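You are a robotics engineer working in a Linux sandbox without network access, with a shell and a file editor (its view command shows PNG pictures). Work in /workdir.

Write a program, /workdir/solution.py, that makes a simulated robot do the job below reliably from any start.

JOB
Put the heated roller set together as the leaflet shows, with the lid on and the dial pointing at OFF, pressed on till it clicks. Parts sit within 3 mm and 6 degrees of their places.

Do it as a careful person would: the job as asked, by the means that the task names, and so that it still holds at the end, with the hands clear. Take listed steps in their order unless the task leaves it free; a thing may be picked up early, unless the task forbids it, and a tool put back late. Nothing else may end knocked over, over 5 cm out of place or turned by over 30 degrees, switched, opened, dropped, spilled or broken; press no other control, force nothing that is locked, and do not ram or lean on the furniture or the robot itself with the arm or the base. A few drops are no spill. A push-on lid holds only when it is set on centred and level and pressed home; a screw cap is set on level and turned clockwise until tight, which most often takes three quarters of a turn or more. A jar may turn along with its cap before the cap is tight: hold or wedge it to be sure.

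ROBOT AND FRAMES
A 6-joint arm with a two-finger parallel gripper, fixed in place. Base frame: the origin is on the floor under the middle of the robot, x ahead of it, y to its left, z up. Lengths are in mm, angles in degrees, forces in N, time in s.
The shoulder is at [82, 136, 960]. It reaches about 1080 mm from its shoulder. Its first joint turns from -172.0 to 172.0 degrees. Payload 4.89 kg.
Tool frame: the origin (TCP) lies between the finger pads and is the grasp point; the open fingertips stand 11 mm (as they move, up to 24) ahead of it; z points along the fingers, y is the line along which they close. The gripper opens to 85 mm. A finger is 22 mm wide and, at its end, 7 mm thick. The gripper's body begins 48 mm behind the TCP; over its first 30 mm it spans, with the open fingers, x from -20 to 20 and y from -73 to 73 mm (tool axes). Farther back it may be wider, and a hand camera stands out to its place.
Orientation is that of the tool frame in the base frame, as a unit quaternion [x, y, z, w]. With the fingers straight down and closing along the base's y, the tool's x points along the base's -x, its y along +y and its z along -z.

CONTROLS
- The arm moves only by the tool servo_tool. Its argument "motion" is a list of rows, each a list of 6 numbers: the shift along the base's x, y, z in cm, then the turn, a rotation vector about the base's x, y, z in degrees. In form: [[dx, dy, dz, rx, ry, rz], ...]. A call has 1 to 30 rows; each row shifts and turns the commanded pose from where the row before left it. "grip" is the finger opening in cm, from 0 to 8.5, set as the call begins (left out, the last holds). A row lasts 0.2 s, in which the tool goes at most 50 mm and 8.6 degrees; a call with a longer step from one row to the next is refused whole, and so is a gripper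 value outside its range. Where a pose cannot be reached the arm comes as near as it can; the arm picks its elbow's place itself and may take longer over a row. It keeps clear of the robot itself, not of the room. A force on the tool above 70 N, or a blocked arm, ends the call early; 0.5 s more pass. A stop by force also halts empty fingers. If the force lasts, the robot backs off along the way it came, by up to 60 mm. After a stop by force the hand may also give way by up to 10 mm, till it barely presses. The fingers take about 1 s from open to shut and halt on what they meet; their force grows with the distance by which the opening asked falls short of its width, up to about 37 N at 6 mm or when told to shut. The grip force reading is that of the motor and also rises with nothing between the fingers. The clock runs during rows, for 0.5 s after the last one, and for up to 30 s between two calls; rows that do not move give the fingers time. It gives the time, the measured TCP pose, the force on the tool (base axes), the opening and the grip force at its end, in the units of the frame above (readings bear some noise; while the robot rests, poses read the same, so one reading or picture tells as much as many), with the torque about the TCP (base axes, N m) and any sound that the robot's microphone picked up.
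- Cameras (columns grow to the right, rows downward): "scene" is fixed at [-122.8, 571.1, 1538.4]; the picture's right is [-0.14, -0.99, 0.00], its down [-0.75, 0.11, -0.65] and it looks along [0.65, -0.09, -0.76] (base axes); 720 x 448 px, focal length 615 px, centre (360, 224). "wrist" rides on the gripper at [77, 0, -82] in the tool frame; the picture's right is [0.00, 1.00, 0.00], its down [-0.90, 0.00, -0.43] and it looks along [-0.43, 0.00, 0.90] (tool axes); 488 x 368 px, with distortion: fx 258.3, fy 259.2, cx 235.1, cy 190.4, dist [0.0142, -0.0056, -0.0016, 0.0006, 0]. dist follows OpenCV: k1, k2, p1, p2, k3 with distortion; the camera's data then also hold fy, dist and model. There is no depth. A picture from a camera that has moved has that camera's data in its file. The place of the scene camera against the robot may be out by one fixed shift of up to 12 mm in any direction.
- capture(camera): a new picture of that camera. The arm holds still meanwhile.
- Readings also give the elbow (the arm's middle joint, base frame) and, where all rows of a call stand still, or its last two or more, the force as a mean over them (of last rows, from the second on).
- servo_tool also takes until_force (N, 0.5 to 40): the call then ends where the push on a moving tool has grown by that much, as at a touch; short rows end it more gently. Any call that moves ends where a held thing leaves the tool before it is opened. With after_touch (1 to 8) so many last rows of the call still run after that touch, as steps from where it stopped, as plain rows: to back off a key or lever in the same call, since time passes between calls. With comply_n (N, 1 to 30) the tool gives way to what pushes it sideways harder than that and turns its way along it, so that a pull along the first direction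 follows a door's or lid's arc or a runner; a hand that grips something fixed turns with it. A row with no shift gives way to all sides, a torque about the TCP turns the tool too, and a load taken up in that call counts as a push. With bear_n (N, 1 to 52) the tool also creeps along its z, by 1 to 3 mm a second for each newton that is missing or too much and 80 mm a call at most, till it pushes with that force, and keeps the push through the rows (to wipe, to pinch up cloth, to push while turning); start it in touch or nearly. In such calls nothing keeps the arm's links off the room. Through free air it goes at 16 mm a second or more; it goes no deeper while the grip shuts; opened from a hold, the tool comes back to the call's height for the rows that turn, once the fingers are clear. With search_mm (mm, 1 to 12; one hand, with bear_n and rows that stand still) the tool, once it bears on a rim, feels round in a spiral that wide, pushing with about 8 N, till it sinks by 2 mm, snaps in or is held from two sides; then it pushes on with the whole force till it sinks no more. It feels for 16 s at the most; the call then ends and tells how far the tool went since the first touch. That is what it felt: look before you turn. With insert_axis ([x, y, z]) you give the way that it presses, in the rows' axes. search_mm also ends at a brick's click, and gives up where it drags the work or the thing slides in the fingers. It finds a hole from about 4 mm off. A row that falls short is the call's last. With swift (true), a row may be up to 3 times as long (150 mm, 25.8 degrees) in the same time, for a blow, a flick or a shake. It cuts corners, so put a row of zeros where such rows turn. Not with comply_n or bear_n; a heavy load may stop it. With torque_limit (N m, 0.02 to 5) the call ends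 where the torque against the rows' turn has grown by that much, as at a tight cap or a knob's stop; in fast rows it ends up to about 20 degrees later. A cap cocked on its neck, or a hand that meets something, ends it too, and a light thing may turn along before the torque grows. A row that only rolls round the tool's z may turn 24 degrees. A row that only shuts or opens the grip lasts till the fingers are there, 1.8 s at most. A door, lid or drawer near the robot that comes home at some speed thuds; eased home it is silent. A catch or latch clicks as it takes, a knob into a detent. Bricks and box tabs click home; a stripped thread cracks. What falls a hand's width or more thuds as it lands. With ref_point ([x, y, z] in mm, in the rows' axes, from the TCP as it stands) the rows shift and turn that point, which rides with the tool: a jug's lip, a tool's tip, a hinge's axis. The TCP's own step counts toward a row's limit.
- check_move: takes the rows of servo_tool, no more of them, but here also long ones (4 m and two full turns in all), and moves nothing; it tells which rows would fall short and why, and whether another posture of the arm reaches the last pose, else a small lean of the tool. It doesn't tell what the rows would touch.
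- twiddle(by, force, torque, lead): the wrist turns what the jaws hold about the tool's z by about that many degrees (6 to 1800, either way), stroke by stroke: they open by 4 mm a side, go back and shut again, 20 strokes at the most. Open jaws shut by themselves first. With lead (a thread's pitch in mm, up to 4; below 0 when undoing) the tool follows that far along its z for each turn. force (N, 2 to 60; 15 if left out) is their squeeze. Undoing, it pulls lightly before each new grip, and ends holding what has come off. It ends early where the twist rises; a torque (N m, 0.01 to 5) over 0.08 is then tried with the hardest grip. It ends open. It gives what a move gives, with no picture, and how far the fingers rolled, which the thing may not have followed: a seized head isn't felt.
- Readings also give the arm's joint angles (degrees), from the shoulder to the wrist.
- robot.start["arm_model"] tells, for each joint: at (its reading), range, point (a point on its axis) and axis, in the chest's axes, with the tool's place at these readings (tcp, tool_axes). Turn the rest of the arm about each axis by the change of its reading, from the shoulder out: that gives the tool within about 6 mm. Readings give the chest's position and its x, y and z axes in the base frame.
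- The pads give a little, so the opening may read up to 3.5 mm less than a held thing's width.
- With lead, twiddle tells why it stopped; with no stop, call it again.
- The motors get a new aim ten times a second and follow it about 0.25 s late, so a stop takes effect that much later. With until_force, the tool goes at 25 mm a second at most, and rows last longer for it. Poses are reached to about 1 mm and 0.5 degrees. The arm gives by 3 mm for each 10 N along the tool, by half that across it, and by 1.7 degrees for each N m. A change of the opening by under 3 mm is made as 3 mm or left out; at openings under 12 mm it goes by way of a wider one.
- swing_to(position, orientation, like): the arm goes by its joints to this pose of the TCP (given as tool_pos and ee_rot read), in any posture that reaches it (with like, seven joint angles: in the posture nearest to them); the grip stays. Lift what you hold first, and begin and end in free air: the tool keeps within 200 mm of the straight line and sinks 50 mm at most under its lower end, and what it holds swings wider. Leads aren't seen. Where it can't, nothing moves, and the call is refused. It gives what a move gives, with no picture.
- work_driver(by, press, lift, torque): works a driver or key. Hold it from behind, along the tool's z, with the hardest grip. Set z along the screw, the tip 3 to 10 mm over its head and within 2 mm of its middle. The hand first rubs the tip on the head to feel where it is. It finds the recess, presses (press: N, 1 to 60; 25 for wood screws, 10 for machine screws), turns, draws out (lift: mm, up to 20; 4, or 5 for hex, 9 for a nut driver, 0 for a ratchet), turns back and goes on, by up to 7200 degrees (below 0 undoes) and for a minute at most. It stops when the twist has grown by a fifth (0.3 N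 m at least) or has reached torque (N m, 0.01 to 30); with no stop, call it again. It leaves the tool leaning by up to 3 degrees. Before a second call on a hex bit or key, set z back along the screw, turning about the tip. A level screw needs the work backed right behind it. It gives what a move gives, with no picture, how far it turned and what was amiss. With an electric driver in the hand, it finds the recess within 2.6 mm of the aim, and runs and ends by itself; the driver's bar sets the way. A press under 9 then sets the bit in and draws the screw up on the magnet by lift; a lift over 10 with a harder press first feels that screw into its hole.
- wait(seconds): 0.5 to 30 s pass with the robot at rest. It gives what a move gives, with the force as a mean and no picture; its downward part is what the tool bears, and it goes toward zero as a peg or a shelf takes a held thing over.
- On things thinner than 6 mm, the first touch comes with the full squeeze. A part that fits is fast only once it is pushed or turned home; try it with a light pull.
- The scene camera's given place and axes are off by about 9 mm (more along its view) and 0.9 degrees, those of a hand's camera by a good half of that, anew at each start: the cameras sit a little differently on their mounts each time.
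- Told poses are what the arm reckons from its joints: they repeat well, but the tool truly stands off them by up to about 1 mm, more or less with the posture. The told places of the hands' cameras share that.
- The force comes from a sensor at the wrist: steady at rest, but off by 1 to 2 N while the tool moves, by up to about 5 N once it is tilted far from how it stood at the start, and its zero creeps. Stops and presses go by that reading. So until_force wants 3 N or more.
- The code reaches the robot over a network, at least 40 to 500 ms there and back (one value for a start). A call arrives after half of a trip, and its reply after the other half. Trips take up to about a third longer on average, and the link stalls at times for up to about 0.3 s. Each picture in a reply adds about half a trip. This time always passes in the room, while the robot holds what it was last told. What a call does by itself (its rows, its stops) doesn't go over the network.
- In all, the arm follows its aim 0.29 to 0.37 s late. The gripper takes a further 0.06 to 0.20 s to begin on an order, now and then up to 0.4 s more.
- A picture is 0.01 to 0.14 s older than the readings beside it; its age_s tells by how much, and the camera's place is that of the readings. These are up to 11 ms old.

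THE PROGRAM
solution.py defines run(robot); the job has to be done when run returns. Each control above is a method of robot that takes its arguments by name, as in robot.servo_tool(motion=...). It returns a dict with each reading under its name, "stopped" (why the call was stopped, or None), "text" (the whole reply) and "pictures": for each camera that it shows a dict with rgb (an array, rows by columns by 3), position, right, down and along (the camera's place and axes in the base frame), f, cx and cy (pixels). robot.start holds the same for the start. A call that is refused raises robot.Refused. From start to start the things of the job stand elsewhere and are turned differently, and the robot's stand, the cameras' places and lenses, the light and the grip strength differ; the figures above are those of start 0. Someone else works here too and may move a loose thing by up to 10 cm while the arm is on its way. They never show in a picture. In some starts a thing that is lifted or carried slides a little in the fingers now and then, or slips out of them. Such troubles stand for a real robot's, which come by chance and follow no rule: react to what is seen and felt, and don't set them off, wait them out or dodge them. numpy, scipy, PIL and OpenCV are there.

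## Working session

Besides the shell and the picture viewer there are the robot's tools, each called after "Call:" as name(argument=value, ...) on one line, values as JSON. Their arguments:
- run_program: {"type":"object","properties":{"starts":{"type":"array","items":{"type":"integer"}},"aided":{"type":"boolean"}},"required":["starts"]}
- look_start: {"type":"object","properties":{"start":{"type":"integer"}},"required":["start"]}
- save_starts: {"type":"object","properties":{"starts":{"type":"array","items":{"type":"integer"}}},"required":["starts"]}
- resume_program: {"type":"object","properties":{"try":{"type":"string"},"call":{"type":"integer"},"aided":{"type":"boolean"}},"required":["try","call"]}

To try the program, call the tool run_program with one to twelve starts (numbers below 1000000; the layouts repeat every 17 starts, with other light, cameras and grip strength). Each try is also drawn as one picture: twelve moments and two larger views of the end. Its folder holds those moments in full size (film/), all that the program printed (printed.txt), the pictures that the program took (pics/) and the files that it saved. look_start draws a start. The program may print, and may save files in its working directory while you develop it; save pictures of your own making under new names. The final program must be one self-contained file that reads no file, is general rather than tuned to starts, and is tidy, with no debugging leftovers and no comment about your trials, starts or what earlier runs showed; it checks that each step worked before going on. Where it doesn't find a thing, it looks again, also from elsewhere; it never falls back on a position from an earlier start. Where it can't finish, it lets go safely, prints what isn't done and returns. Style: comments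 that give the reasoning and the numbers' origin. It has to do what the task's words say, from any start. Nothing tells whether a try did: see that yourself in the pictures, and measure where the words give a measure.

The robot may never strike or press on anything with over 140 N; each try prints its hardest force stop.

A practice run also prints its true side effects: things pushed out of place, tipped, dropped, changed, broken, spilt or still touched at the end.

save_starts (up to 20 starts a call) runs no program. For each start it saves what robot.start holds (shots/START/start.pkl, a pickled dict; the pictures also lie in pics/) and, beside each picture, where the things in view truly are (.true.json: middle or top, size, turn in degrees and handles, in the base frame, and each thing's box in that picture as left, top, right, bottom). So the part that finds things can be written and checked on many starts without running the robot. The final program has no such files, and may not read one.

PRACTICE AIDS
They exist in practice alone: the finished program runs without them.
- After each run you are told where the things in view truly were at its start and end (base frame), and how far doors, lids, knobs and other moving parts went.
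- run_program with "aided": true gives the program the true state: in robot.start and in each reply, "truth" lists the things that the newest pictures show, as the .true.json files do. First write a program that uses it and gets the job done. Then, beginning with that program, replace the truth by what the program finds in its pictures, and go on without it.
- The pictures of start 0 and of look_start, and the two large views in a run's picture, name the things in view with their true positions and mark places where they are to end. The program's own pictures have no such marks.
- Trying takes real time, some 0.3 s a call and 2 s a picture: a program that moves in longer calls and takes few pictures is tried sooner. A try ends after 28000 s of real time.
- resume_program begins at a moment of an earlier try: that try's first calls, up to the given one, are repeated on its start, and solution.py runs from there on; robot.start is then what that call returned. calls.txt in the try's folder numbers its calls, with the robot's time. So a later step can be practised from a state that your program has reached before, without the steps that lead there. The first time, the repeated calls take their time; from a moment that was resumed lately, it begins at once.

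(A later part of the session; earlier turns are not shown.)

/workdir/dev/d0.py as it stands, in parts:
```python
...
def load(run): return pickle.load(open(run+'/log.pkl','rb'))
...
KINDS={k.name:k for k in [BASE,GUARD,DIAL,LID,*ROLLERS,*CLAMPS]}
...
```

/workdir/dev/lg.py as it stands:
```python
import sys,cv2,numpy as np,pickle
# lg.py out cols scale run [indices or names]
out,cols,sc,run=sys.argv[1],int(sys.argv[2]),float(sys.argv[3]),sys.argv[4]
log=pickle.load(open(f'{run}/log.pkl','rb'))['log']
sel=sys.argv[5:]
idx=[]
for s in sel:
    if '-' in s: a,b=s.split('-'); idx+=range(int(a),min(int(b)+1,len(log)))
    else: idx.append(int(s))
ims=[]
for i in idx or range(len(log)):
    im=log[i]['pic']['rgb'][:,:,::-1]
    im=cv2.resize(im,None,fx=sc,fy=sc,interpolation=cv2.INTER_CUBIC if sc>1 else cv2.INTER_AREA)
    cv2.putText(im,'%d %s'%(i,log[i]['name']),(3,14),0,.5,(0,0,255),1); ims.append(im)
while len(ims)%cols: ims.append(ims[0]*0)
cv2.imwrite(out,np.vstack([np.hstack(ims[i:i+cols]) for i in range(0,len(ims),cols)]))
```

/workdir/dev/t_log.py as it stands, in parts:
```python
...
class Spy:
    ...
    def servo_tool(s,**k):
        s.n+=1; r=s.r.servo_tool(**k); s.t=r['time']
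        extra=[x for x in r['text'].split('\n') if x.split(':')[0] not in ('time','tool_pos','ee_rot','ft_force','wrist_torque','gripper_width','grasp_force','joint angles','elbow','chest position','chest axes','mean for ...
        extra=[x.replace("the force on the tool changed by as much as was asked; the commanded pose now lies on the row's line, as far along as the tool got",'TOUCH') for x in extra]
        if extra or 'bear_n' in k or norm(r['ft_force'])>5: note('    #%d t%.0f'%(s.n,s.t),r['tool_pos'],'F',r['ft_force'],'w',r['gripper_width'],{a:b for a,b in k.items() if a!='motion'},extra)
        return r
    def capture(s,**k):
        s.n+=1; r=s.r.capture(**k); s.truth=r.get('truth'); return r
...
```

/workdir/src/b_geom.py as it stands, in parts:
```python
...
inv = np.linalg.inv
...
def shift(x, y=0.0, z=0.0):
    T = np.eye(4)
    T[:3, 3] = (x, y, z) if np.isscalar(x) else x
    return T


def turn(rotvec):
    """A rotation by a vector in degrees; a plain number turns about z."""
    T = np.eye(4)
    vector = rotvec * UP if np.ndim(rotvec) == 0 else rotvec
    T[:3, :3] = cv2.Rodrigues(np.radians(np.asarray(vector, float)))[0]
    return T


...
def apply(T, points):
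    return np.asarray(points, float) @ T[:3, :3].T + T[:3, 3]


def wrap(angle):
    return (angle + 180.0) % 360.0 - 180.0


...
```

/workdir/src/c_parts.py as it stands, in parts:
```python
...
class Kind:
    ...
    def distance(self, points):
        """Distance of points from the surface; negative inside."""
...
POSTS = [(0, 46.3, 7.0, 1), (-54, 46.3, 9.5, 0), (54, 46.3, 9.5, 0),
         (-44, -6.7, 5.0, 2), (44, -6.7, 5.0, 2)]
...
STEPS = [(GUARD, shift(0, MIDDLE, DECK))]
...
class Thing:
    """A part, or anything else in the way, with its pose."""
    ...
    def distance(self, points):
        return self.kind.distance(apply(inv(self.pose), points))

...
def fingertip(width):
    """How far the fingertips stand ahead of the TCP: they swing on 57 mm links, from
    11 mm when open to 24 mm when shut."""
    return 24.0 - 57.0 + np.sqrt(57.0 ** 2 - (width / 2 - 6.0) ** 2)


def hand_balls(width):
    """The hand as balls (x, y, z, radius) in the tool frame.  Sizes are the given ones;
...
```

Call:
run_program(starts=[13,14,15,16,2], aided=true)

```text
start 13: the program ran to its end; ended at 701 s after 344 calls; force stops 0; side effects: none; picture: runs/017_start13/film.png
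truly, at the start (base frame, mm): heated roller base middle [604.0, 576.0, 783.0], turned -139.0 degrees; grey heat guard middle [509.0, 784.0, 754.0], turned 33.0 degrees; large heated roller middle [557.0, 351.0, 768.0], turned -131.0 degrees; large roller clamp middle [457.0, 891.0, 758.0], turned -95.0 degrees; medium heated roller middle [446.0, 609.0, 768.0], turned -35.0 degrees; medium roller clamp middle [466.0, 494.0, 758.0], turned 165.0 degrees; large heated roller middle [408.0, 552.0, 768.0], turned -38.0 degrees; large roller clamp middle [645.0, 395.0, 758.0], turned -179.0 degrees; small heated roller middle [756.0, 350.0, 768.0], turned -40.0 degrees; small roller clamp middle [393.0, 696.0, 758.0], turned 166.0 degrees; small heated roller middle [244.0, 679.0, 768.0], turned 99.0 degrees; small roller clamp middle [533.0, 416.0, 758.0], turned -177.0 degrees; clear roller lid middle [781.0, 460.0, 785.0], turned -46.0 degrees; purple heat dial middle [726.0, 275.0, 748.0], turned 17.0 degrees
truly, at the end (base frame, mm): heated roller base middle [604.0, 576.0, 783.0], turned -139.0 degrees; grey heat guard middle [617.0, 562.0, 792.0], turned -139.0 degrees; large heated roller middle [675.0, 577.0, 812.0], turned -132.0 degrees; large roller clamp middle [595.0, 505.0, 806.0], turned -140.0 degrees; medium heated roller middle [634.0, 542.0, 812.0], turned -51.0 degrees; medium roller clamp middle [636.0, 541.0, 806.0], turned -140.0 degrees; large heated roller middle [593.0, 507.0, 812.0], turned -51.0 degrees; large roller clamp middle [677.0, 575.0, 806.0], turned -139.0 degrees; small heated roller middle [633.0, 610.0, 812.0], turned -31.0 degrees; small roller clamp middle [567.0, 552.0, 806.0], turned -140.0 degrees; small heated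 roller middle [566.0, 553.0, 812.0], turned 67.0 degrees; small roller clamp middle [635.0, 609.0, 806.0], turned -139.0 degrees; clear roller lid middle [617.0, 561.0, 823.0], turned 41.0 degrees; purple heat dial middle [548.0, 609.0, 787.0], turned -140.0 degrees; leaflet middle [855.0, 760.0, 873.0], turned -40.0 degrees
The roller set is put together.
pics 66 calls 344 t 701 cpu 81 {'spiral': 1}

start 14: the program ran to its end; ended at 689 s after 348 calls; force stops 0; side effects: none; picture: runs/017_start14/film.png
truly, at the start (base frame, mm): heated roller base middle [618.0, 597.0, 783.0], turned 48.0 degrees; grey heat guard middle [480.0, 750.0, 754.0], turned -60.0 degrees; large heated roller middle [699.0, 375.0, 768.0], turned 139.0 degrees; large roller clamp middle [349.0, 593.0, 758.0], turned -63.0 degrees; medium heated roller middle [390.0, 668.0, 768.0], turned 91.0 degrees; medium roller clamp middle [716.0, 449.0, 758.0], turned -75.0 degrees; large heated roller middle [452.0, 450.0, 768.0], turned 116.0 degrees; large roller clamp middle [642.0, 413.0, 758.0], turned -10.0 degrees; small heated roller middle [577.0, 331.0, 768.0], turned -11.0 degrees; small roller clamp middle [511.0, 494.0, 758.0], turned -136.0 degrees; small heated roller middle [297.0, 634.0, 768.0], turned -76.0 degrees; small roller clamp middle [412.0, 570.0, 758.0], turned -19.0 degrees; clear roller lid middle [821.0, 497.0, 785.0], turned -45.0 degrees; purple heat dial middle [723.0, 292.0, 748.0], turned -70.0 degrees
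truly, at the end (base frame, mm): heated roller base middle [618.0, 597.0, 783.0], turned 48.0 degrees; grey heat guard middle [603.0, 609.0, 792.0], turned 48.0 degrees; large heated roller middle [620.0, 668.0, 812.0], turned 159.0 degrees; large roller clamp middle [617.0, 669.0, 806.0], turned 49.0 degrees; medium heated roller middle [584.0, 627.0, 812.0], turned 76.0 degrees; medium roller clamp middle [582.0, 627.0, 806.0], turned 54.0 degrees; large heated roller middle [548.0, 587.0, 812.0], turned 114.0 degrees; large roller clamp middle [546.0, 589.0, 806.0], turned 49.0 degrees; small heated roller middle [594.0, 559.0, 812.0], turned 8.0 degrees; small roller clamp middle [594.0, 560.0, 806.0], turned 48.0 degrees; small heated roller middle [653.0, 625.0, 812.0], turned -97.0 degrees; small roller clamp middle [652.0, 626.0, 806.0], turned 47.0 degrees; clear roller lid middle [603.0, 609.0, 823.0], turned 49.0 degrees; purple heat dial middle [678.0, 572.0, 787.0], turned 47.0 degrees; leaflet middle [849.0, 731.0, 873.0], turned -41.0 degrees
The roller set is put together.
pics 67 calls 348 t 689 cpu 82 {'spiral': 1}

start 15: the program ran to its end; ended at 662 s after 350 calls; force stops 0; side effects: none; picture: runs/017_start15/film.png
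truly, at the start (base frame, mm): heated roller base middle [542.0, 571.0, 783.0], turned -43.0 degrees; grey heat guard middle [459.0, 780.0, 754.0], turned -39.0 degrees; large heated roller middle [607.0, 364.0, 768.0], turned 124.0 degrees; large roller clamp middle [330.0, 552.0, 758.0], turned -135.0 degrees; medium heated roller middle [391.0, 688.0, 768.0], turned -29.0 degrees; medium roller clamp middle [632.0, 186.0, 758.0], turned -102.0 degrees; large heated roller middle [388.0, 504.0, 768.0], turned 80.0 degrees; large roller clamp middle [519.0, 380.0, 758.0], turned 10.0 degrees; small heated roller middle [686.0, 289.0, 768.0], turned 21.0 degrees; small roller clamp middle [359.0, 636.0, 758.0], turned -142.0 degrees; small heated roller middle [254.0, 567.0, 768.0], turned -132.0 degrees; small roller clamp middle [578.0, 711.0, 758.0], turned 122.0 degrees; clear roller lid middle [764.0, 434.0, 785.0], turned -21.0 degrees; purple heat dial middle [608.0, 285.0, 748.0], turned 169.0 degrees
truly, at the end (base frame, mm): heated roller base middle [542.0, 571.0, 783.0], turned -43.0 degrees; grey heat guard middle [556.0, 586.0, 792.0], turned -43.0 degrees; large heated roller middle [613.0, 568.0, 812.0], turned 120.0 degrees; large roller clamp middle [535.0, 644.0, 806.0], turned -43.0 degrees; medium heated roller middle [574.0, 605.0, 812.0], turned -48.0 degrees; medium roller clamp middle [575.0, 606.0, 806.0], turned -43.0 degrees; large heated roller middle [534.0, 642.0, 812.0], turned 53.0 degrees; large roller clamp middle [615.0, 570.0, 806.0], turned -42.0 degrees; small heated roller middle [570.0, 536.0, 812.0], turned 37.0 degrees; small roller clamp middle [572.0, 538.0, 806.0], turned -43.0 degrees; small heated roller middle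 [506.0, 596.0, 812.0], turned -142.0 degrees; small roller clamp middle [507.0, 597.0, 806.0], turned -42.0 degrees; clear roller lid middle [555.0, 586.0, 823.0], turned -42.0 degrees; purple heat dial middle [516.0, 512.0, 787.0], turned -42.0 degrees; leaflet middle [720.0, 824.0, 873.0], turned -35.0 degrees
The roller set is put together.
pics 67 calls 350 t 662 cpu 80 {'SLID': 1, 'spiral': 1}

start 16: the program ran to its end; ended at 800 s after 386 calls; force stops 0; side effects: none; picture: runs/017_start16/film.png
truly, at the start (base frame, mm): heated roller base middle [597.0, 718.0, 783.0], turned -141.0 degrees; grey heat guard middle [474.0, 882.0, 754.0], turned -107.0 degrees; large heated roller middle [592.0, 415.0, 768.0], turned 168.0 degrees; large roller clamp middle [526.0, 534.0, 758.0], turned -107.0 degrees; medium heated roller middle [340.0, 807.0, 768.0], turned -53.0 degrees; medium roller clamp middle [389.0, 731.0, 758.0], turned -59.0 degrees; large heated roller middle [298.0, 735.0, 768.0], turned 141.0 degrees; large roller clamp middle [435.0, 583.0, 758.0], turned 66.0 degrees; small heated roller middle [668.0, 444.0, 768.0], turned 148.0 degrees; small roller clamp middle [474.0, 645.0, 758.0], turned 64.0 degrees; small heated roller middle [251.0, 797.0, 768.0], turned -69.0 degrees; small roller clamp middle [610.0, 545.0, 758.0], turned -52.0 degrees; clear roller lid middle [761.0, 557.0, 785.0], turned -41.0 degrees; purple heat dial middle [669.0, 358.0, 748.0], turned 26.0 degrees
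truly, at the end (base frame, mm): heated roller base middle [597.0, 718.0, 783.0], turned -141.0 degrees; grey heat guard middle [610.0, 703.0, 792.0], turned -141.0 degrees; large heated roller middle [668.0, 716.0, 812.0], turned -175.0 degrees; large roller clamp middle [670.0, 714.0, 806.0], turned -141.0 degrees; medium heated roller middle [626.0, 682.0, 812.0], turned -75.0 degrees; medium roller clamp middle [626.0, 680.0, 806.0], turned -145.0 degrees; large heated roller middle [584.0, 648.0, 812.0], turned 140.0 degrees; large roller clamp middle [587.0, 646.0, 806.0], turned -140.0 degrees; small heated roller middle [627.0, 751.0, 812.0], turned 173.0 degrees; small roller clamp middle [628.0, 750.0, 806.0], turned -140.0 degrees; small heated roller middle [559.0, 696.0, 812.0], turned -94.0 degrees; small roller clamp middle [560.0, 695.0, 806.0], turned -140.0 degrees; clear roller lid middle [611.0, 702.0, 823.0], turned 40.0 degrees; purple heat dial middle [542.0, 752.0, 787.0], turned -141.0 degrees; leaflet middle [708.0, 954.0, 873.0], turned -43.0 degrees
The roller set is put together.
pics 73 calls 386 t 800 cpu 81 {'SLID': 2, 'spiral': 1, 'False': 3}

start 2: the program ran to its end; ended at 809 s after 360 calls; force stops 0; side effects: none; picture: runs/017_start2/film.png
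truly, at the start (base frame, mm): heated roller base middle [807.0, 188.0, 783.0], turned -86.0 degrees; grey heat guard middle [838.0, 429.0, 754.0], turned -89.0 degrees; large heated roller middle [729.0, 34.0, 768.0], turned 1.0 degrees; large roller clamp middle [730.0, 487.0, 758.0], turned -6.0 degrees; medium heated roller middle [620.0, 420.0, 768.0], turned -50.0 degrees; medium roller clamp middle [674.0, 188.0, 758.0], turned -2.0 degrees; large heated roller middle [626.0, 316.0, 768.0], turned 154.0 degrees; large roller clamp middle [601.0, -9.0, 758.0], turned 145.0 degrees; small heated roller middle [665.0, -83.0, 768.0], turned -117.0 degrees; small roller clamp middle [671.0, 111.0, 758.0], turned 138.0 degrees; small heated roller middle [687.0, 378.0, 768.0], turned -100.0 degrees; small roller clamp middle [940.0, 227.0, 758.0], turned 162.0 degrees; clear roller lid middle [891.0, -24.0, 785.0], turned -85.0 degrees; purple heat dial middle [612.0, 72.0, 748.0], turned -122.0 degrees
truly, at the end (base frame, mm): heated roller base middle [807.0, 188.0, 783.0], turned -86.0 degrees; grey heat guard middle [827.0, 190.0, 792.0], turned -86.0 degrees; large heated roller middle [857.0, 138.0, 812.0], turned -57.0 degrees; large roller clamp middle [851.0, 246.0, 806.0], turned -85.0 degrees; medium heated roller middle [853.0, 192.0, 812.0], turned -70.0 degrees; medium roller clamp middle [855.0, 192.0, 806.0], turned -85.0 degrees; large heated roller middle [849.0, 245.0, 812.0], turned 178.0 degrees; large roller clamp middle [861.0, 138.0, 806.0], turned -85.0 degrees; small heated roller middle [803.0, 144.0, 812.0], turned -88.0 degrees; small roller clamp middle [804.0, 144.0, 806.0], turned -85.0 degrees; small heated roller middle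 [796.0, 232.0, 812.0], turned -116.0 degrees; small roller clamp middle [798.0, 232.0, 806.0], turned -85.0 degrees; clear roller lid middle [826.0, 190.0, 823.0], turned -86.0 degrees; purple heat dial middle [747.0, 163.0, 787.0], turned -85.0 degrees; leaflet middle [1100.0, 253.0, 873.0], turned -89.0 degrees
The roller set is put together.
pics 68 calls 360 t 809 cpu 76 {'SLID': 1, 'spiral': 1, 'False': 2}
```

```bash
cd /workdir; cat > dev/trace.py <<'E'
exec(open('/workdir/dev/d0.py').read())
# yaw of fitted clamps against the base over time
for run in sys.argv[1:]:
    print(run); last={}; by=None
    for i,l in enumerate(load(run)['log']):
        for t in l['truth'] or []:
            if 'base' in t['name']: by=t['yaw']; B=shift(*t['centre'][:2],740)@turn(by)
        for t in l['truth'] or []:
            if 'clamp' in t['name'] and by is not None and abs(t['centre'][2]-806)<2:
                p=apply(inv(B),t['centre']); key=int(np.argmin([np.hypot(p[0]-x,p[1]-y) for x,y,_,_ in POSTS])); e=wrap(t['yaw']-by)
                if key not in last or abs(last[key]-e)>1.1: print('  post',key,'pic',i,l['name'],'yaw',e); last[key]=e
E
python dev/trace.py runs/017_start14 runs/017_start16; awk '/^STEP 4 /,/^STEP 7 /' runs/017_start14/notes.txt | grep -E "STEP|plan|#[0-9]+ t.*F|misfit|grip" | cut -c1-170; grep -A60 "^STEP 12" runs/017_start14/notes.txt | head -3; grep -B40 "^STEP 12" runs/017_start14/notes.txt | grep -E "clamp|misfit" | cut -c1-170
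```

```text
runs/017_start14
  post 0 pic 27 medium clamp look_at yaw -1.0
  post 1 pic 31 large clamp look_at yaw 1.0
  post 2 pic 36 large clamp look_at yaw 1.0
  post 0 pic 36 large clamp look_at yaw 5.0
  post 3 pic 48 small clamp look_at yaw 0.0
  post 4 pic 52 small clamp look_at yaw -1.0
runs/017_start16
  post 0 pic 29 medium clamp look_at yaw 0.0
  post 1 pic 38 large clamp look_at yaw 0.0
  post 0 pic 38 large clamp look_at yaw -4.0
  post 2 pic 42 large clamp look_at yaw 1.0
  post 3 pic 54 small clamp look_at yaw 1.0
  post 4 pic 58 small clamp look_at yaw 1.0
STEP 4 medium clamp #107 t216
    plan cost 17 w 34/54 spin -90 lean 10>10 roll 8 spare 175  cpu 0.2
    plan cost 17 w 34/54 spin -90 lean 10>10 roll 9 spare 174  cpu 0.2
    grip same err [-0.5 -0.2  0.5] yaw 1.0 truetilt 0
    #124 t252 [584.6, 626.4, 830.8] F [0.7, 0.0, -0.3] w 33.7 {'until_force': 6.0} ['stopped in row 19: TOUCH']
  misfit -> 0.25
STEP 5 large clamp #131 t262
    plan cost 11 w 40/60 spin -118 lean 10>10 roll -34 spare 256  cpu 0.2
    plan cost 11 w 40/60 spin -118 lean 10>10 roll -28 spare 258  cpu 0.2
    grip same err [-0.7  0.9  0.1] yaw -1.0 truetilt 0
    #148 t298 [548.1, 585.1, 829.6] F [0.1, -0.1, 0.4] w 39.3 {'until_force': 6.0} ['stopped in row 19: TOUCH']
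  misfit -> 1.0
  misfit -> 0.23
STEP 6 large clamp #157 t311
    plan cost 12 w 40/60 spin -118 lean 10>10 roll 54 spare 251  cpu 0.3
    plan cost 12 w 40/60 spin -118 lean 10>10 roll 40 spare 241  cpu 0.3
    grip same err [ 0.   0.1 -0.1] yaw -0.9 truetilt 0
    #174 t351 [617.8, 668.7, 829.7] F [0.5, 0.1, 0.9] w 40.3 {'until_force': 6.0} ['stopped in row 19: TOUCH']
  misfit -> 0.25
STEP 7 small roller #181 t361
STEP 12 lid #324 t640
    plan cost 8 w 14/34 spin 0 lean 0>0 roll 70 spare 9  cpu 0.1
  pic 63 #328 t650 take<f<move lag [-0.5 -0.3  0.1]
  misfit -> 0.25
    measure medium clamp 0.8 (583.6 625.6 787.6 y53.3 t0.0) moved [ 0.5 -1.6  0. ] 3.5 err [-0.3  0.  -0.4] yaw -0.7 truetilt 0
  misfit -> 0.84
    measure large clamp 0.82 (547.6 587.0 787.2 y54.3 t0.0) moved [ 0.1 -0.1  0. ] 4.3 err [-0.6 -0.3 -0.8] yaw 5.3 truetilt 0
  misfit -> 0.95
    measure large clamp 0.69 (619.2 666.6 787.9 y48.2 t0.0) moved [ 0.1 -0.4  0. ] -0.2 err [ 0.2 -0.5 -0.1] yaw -0.8 truetilt 0
  misfit -> 0.39
    measure small clamp 0.76 (595.3 558.7 787.5 y48.0 t0.0) moved [ 0. -0.  0.] 0.7 err [-0.2  0.1 -0.5] yaw -0.0 truetilt 0
  misfit -> 0.59
    measure small clamp 0.83 (653.1 624.3 788.2 y47.2 t0.0) moved [-0.1  0.   0. ] -0.2 err [-0.4 -0.3  0.2] yaw 0.2 truetilt 0
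  misfit -> 0.34
```

```bash
cd /workdir; sed -n '168,184p' runs/017_start14/calls.txt | cut -c1-220; awk '/^STEP 6 /,/^STEP 7 /' runs/017_start14/notes.txt | grep -E "pic" | cut -c1-120; python dev/lg.py /tmp/m.png 3 1.05 runs/017_start14 34-36
```

```text
168 334.2 s capture
169 337.0 s servo_tool
170 338.7 s servo_tool
171 343.0 s servo_tool
172 343.1 s capture
173 346.0 s servo_tool
174 350.6 s servo_tool
175 351.7 s servo_tool
176 353.0 s servo_tool
177 355.3 s servo_tool
178 357.0 s servo_tool
179 359.1 s servo_tool
180 360.7 s servo_tool
181 360.7 s capture
182 362.8 s servo_tool
183 367.3 s servo_tool
184 368.9 s servo_tool
  pic 33 #161 t320 take<f<move lag [-0.2 -0.1 -0.1]
  pic 34 #168 t334 hold<take<f lag [-0.6 -0.1  1. ]
  pic 35 #172 t343 put<f<move lag [-0.7 -0.3  0.7]
  pic 36 #181 t361 look_at<look_from_front<seated lag [-0.2 -0.2 -0.5]
```

View /tmp/m.png

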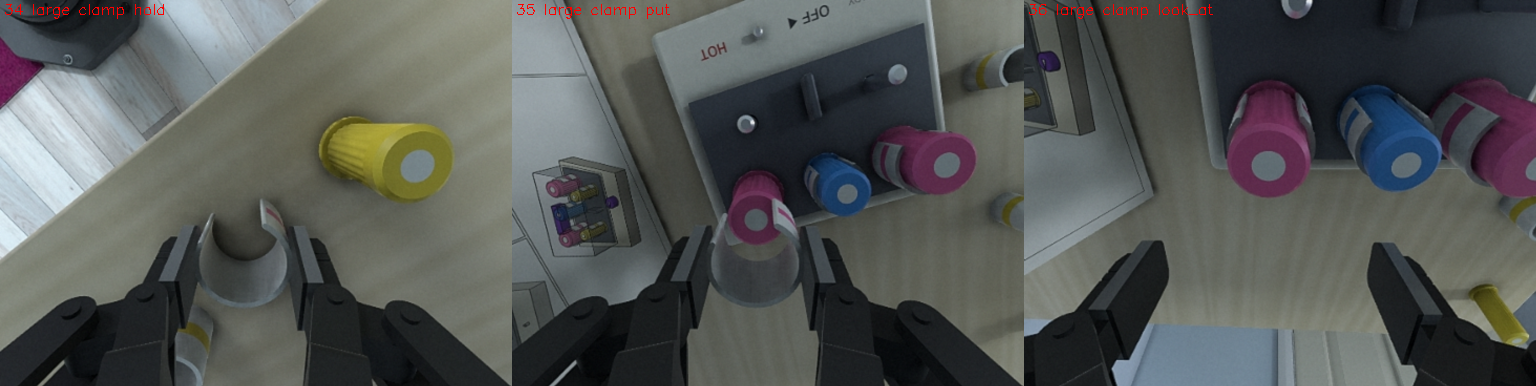

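```bash
cd /workdir; cat > solution.py <<'E'
def run(robot):
    def rep(tag,r):
        c=robot.capture(camera='wrist')
        print(tag,r['tool_pos'],r['ft_force'],r['gripper_width'],[(t['name'][:1]+t['name'][-1:],t['centre'],t['yaw']) for t in c['truth'] if 'medium' in t['name']])
    S=[[0]*6]*2
    rep('0',robot.start)
    for i in range(2): rep('d',robot.servo_tool(motion=[[0,0,-0.4,0,0,0]]*7+[[0]*6],until_force=6))
    rep('touch',robot.servo_tool(motion=[[0,0,-0.4,0,0,0]]*4+[[0]*6],until_force=6))
    rep('still',robot.servo_tool(motion=S))
    rep('open',robot.servo_tool(motion=S,grip=4.58))
    rep('up',robot.servo_tool(motion=[[0,0,0.5,0,0,0],[0,0,1.1,0,0,0],[0,0,1.6,0,0,0],[0,0,1.6,0,0,0],[0,0,1.1,0,0,0],[0,0,.6,0,0,0],[0]*6]))
    rep('wide',robot.servo_tool(motion=S,grip=8.5))
E
```

```text
(no output)
```

Call:
resume_program(try="017_start14", call=173, aided=true)

```text
start 14: the program ran to its end; ended at 359 s after 15 calls; force stops 0; side effects: none; picture: runs/018_start14/film.png
truly, at the start (base frame, mm): heated roller base middle [618.0, 597.0, 783.0], turned 48.0 degrees; grey heat guard middle [480.0, 750.0, 754.0], turned -60.0 degrees; large heated roller middle [699.0, 375.0, 768.0], turned 139.0 degrees; large roller clamp middle [349.0, 593.0, 758.0], turned -63.0 degrees; medium heated roller middle [390.0, 668.0, 768.0], turned 91.0 degrees; medium roller clamp middle [716.0, 449.0, 758.0], turned -75.0 degrees; large heated roller middle [452.0, 450.0, 768.0], turned 116.0 degrees; large roller clamp middle [642.0, 413.0, 758.0], turned -10.0 degrees; small heated roller middle [577.0, 331.0, 768.0], turned -11.0 degrees; small roller clamp middle [511.0, 494.0, 758.0], turned -136.0 degrees; small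 heated roller middle [297.0, 634.0, 768.0], turned -76.0 degrees; small roller clamp middle [412.0, 570.0, 758.0], turned -19.0 degrees; clear roller lid middle [821.0, 497.0, 785.0], turned -45.0 degrees; purple heat dial middle [723.0, 292.0, 748.0], turned -70.0 degrees
truly, at the end (base frame, mm): heated roller base middle [618.0, 597.0, 783.0], turned 48.0 degrees; grey heat guard middle [603.0, 609.0, 792.0], turned 48.0 degrees; large heated roller middle [620.0, 667.0, 812.0], turned 159.0 degrees; large roller clamp middle [617.0, 668.0, 806.0], turned 49.0 degrees; medium heated roller middle [584.0, 627.0, 812.0], turned 76.0 degrees; medium roller clamp middle [582.0, 627.0, 806.0], turned 53.0 degrees; large heated roller middle [548.0, 587.0, 812.0], turned 114.0 degrees; large roller clamp middle [545.0, 589.0, 806.0], turned 49.0 degrees; small heated roller middle [577.0, 331.0, 768.0], turned -11.0 degrees; small roller clamp middle [511.0, 494.0, 758.0], turned -136.0 degrees; small heated roller middle [297.0, 634.0, 768.0], turned -76.0 degrees; small roller clamp middle [412.0, 570.0, 758.0], turned -19.0 degrees; clear roller lid middle [821.0, 497.0, 785.0], turned -45.0 degrees; purple heat dial middle [723.0, 292.0, 748.0], turned -70.0 degrees; leaflet middle [849.0, 731.0, 873.0], turned -41.0 degrees
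0 [618.1, 669.1, 894.3] [0.2, 0.2, 0.3] 40.3 [('mr', [584.0, 627.0, 812.0], 75.0), ('mp', [582.0, 629.0, 806.0], 47.0)]
d [618.0, 668.8, 866.6] [0.1, 0.1, 0.2] 40.3 [('mr', [584.0, 627.0, 812.0], 75.0), ('mp', [582.0, 629.0, 806.0], 47.0)]
d [617.8, 668.8, 838.5] [0.2, 0.0, 0.4] 40.3 [('mr', [584.0, 627.0, 812.0], 75.0), ('mp', [582.0, 629.0, 806.0], 47.0)]
touch [617.6, 668.3, 829.7] [0.4, 0.0, 0.8] 40.3 [('mr', [584.0, 627.0, 812.0], 75.0), ('mp', [582.0, 629.0, 806.0], 47.0)]
still [617.6, 668.4, 829.7] [0.2, -0.2, 0.7] 40.3 [('mr', [584.0, 627.0, 812.0], 75.0), ('mp', [582.0, 629.0, 806.0], 47.0)]
open [617.7, 668.4, 829.7] [0.2, 0.1, 0.5] 46.5 [('mr', [584.0, 627.0, 812.0], 76.0), ('mp', [582.0, 627.0, 806.0], 53.0)]
up [617.9, 668.6, 894.9] [0.2, 0.1, -0.1] 46.5 [('mr', [584.0, 627.0, 812.0], 76.0), ('mp', [582.0, 627.0, 806.0], 53.0)]
wide [617.9, 668.6, 894.9] [0.3, 0.1, -0.2] 85.1 [('mr', [584.0, 627.0, 812.0], 76.0), ('mp', [582.0, 627.0, 806.0], 53.0)]
```

```bash
cd /workdir; cat > /tmp/a.py <<'E'
exec(open('/workdir/dev/d0.py').read())
for run,pic,z in (('runs/017_start14',35,829.7),('runs/017_start14',30,829.6)):
  l=load(run)['log'][pic]; T=l['tool'].copy(); T[2,3]=z
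  for n,p in l['things']:
    if 'medium' in n and p[2,3]>770:
        t=Thing(KINDS[n],p); b=hand_balls(46.5); d=t.distance(apply(T,b[:,:3]))-b[:,3]; i=d.argsort()[:3]
        print(pic,n,d[i],b[i].tolist(),'axis top in tool',apply(inv(T)@p,[0,0,t.kind.height]),apply(inv(T)@p,[0,0,17]),'tip',fingertip(46.5))
for run in sorted(glob.glob('runs/01[567]_start*')):
    L=load(run)['log']; s=run
    for st in (5,6):
        c=[l for l in L if l['step']==st and l['name'].endswith('put')]
        if not c: continue
        l=c[-1]; th={n:p for n,p in l['things'] if p[2,3]>770}
        if 'medium clamp' not in th: continue
        B=[p for n,p in l['things'] if n=='base'][0]; T=B@STEPS[st][1]@inv(l['in_hand'])
        t=Thing(KINDS['medium clamp'],th['medium clamp']); b=hand_balls(46); d=t.distance(apply(T,b[:,:3]))-b[:,3]
        s+='  %d: d %.1f at %s'%(st,d.min(),apply(inv(T)@t.pose,[0,0,36]))
    print(s)
E
python /tmp/a.py; python dev/trace.py runs/01[56]_start* runs/017_start{13,15,2} | grep -E "runs|post 0" | cut -c1-70 | paste -sd' ' | sed 's/runs/\nruns/g'
```

```text
35 medium roller [4.37 5.16 5.41] [[3.0, 31.25, 10.327134104423365, 5.0], [3.0, 31.25, 2.327134104423365, 5.0], [8.0, 33.25, -20.672865895576635, 9.0]] axis top in tool [19.66 50.36 -7.45] [12.75 50.62 30.93] tip 21.327134104423365
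35 medium clamp [1.65 3.26 4.63] [[3.0, 31.25, 10.327134104423365, 5.0], [3.0, 31.25, 2.327134104423365, 5.0], [7.5, 26.75, 17.827134104423365, 3.5]] axis top in tool [17.17 50.44  8.36] [13.81 50.57 27.06] tip 21.327134104423365
30 medium roller [9.75 9.8  9.99] [[-7.5, -26.75, 17.827134104423365, 3.5], [-3.0, -31.25, 10.327134104423365, 5.0], [-8.0, -33.25, -20.672865895576635, 9.0]] axis top in tool [-30.44 -46.78  -5.2 ] [-23.54 -46.75  33.18] tip 21.327134104423365
30 medium clamp [6.66 6.7  7.34] [[-3.0, -31.25, 10.327134104423365, 5.0], [-7.5, -26.75, 17.827134104423365, 3.5], [-10.0, -26.75, 20.327134104423365, 1.0]] axis top in tool [-27.27 -46.87  10.49] [-23.91 -46.85  29.19] tip 21.327134104423365
runs/015_start1  5: d 5.5 at [-26.18 -46.2   10.03]  6: d 7.2 at [-27.24  47.74   9.79]
runs/015_start10
runs/015_start11  5: d 5.5 at [-25.89 -46.75   9.57]
runs/015_start12  5: d 8.1 at [ 28.6  -47.31  10.38]  6: d 5.1 at [25.38 46.73 10.1 ]
runs/015_start6
runs/015_start7  5: d 8.7 at [ 31.76 -44.74  11.27]  6: d 5.6 at [-25.16  47.95   9.37]
runs/015_start8  5: d 6.3 at [24.11 48.25 20.19]  6: d 6.8 at [-27.49  46.55  10.25]
runs/015_start9  5: d 3.0 at [ 20.67 -49.14   8.83]  6: d 8.4 at [30.07 46.25 10.23]
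runs/016_start10  5: d 6.3 at [ 27.39 -46.09   9.97]  6: d 8.1 at [29.27 46.68 10.16]
runs/016_start11  5: d 18.6 at [44.68 22.07 32.83]  6: d 6.0 at [-26.55  46.6   10.09]
runs/016_start3  5: d 8.1 at [ 28.4  -47.45  10.5 ]  6: d 4.2 at [23.77 47.38  9.57]
runs/016_start6  5: d 7.0 at [ 27.74 -46.55  10.43]  6: d 6.4 at [25.93 48.08 10.48]
runs/017_start13  5: d 7.0 at [ 30.41 -43.74  10.93]  6: d 6.2 at [-24.38  48.73  15.35]
runs/017_start14  5: d 7.0 at [-27.28 -47.21  10.52]  6: d 2.5 at [16.78 51.44  8.62]
runs/017_start15  5: d 7.5 at [ 28.   -47.02  10.64]  6: d 5.9 at [26.46 46.56 10.09]
runs/017_start16  5: d 0.4 at [ -1.68 -53.26   6.4 ]  6: d 7.6 at [28.04 47.01 11.02]
runs/017_start2  5: d 6.2 at [-25.88 -47.95  10.03]  6: d 5.6 at [25.82 46.87 10.21]

runs/015_start1   post 0 pic 31 medium clamp look_at yaw 0.0 
runs/015_start10 
runs/015_start11   post 0 pic 33 medium clamp look_at yaw 0.0 
runs/015_start12   post 0 pic 33 medium clamp look_at yaw 1.0 
runs/015_start6 
runs/015_start7   post 0 pic 33 medium clamp look_at yaw 1.0 
runs/015_start8   post 0 pic 33 medium clamp look_at yaw -1.0 
runs/015_start9   post 0 pic 39 medium clamp look_at yaw 1.0 
runs/016_start10   post 0 pic 29 medium clamp look_at yaw 0.0 
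runs/016_start11   post 0 pic 27 medium clamp look_at yaw 0.0 
runs/016_start3   post 0 pic 27 medium clamp look_at yaw 0.0 
runs/016_start6   post 0 pic 27 medium clamp look_at yaw 0.0 
runs/017_start13   post 0 pic 27 medium clamp look_at yaw -1.0 
runs/017_start15   post 0 pic 27 medium clamp look_at yaw 0.0 
runs/017_start2   post 0 pic 29 medium clamp look_at yaw 1.0
```

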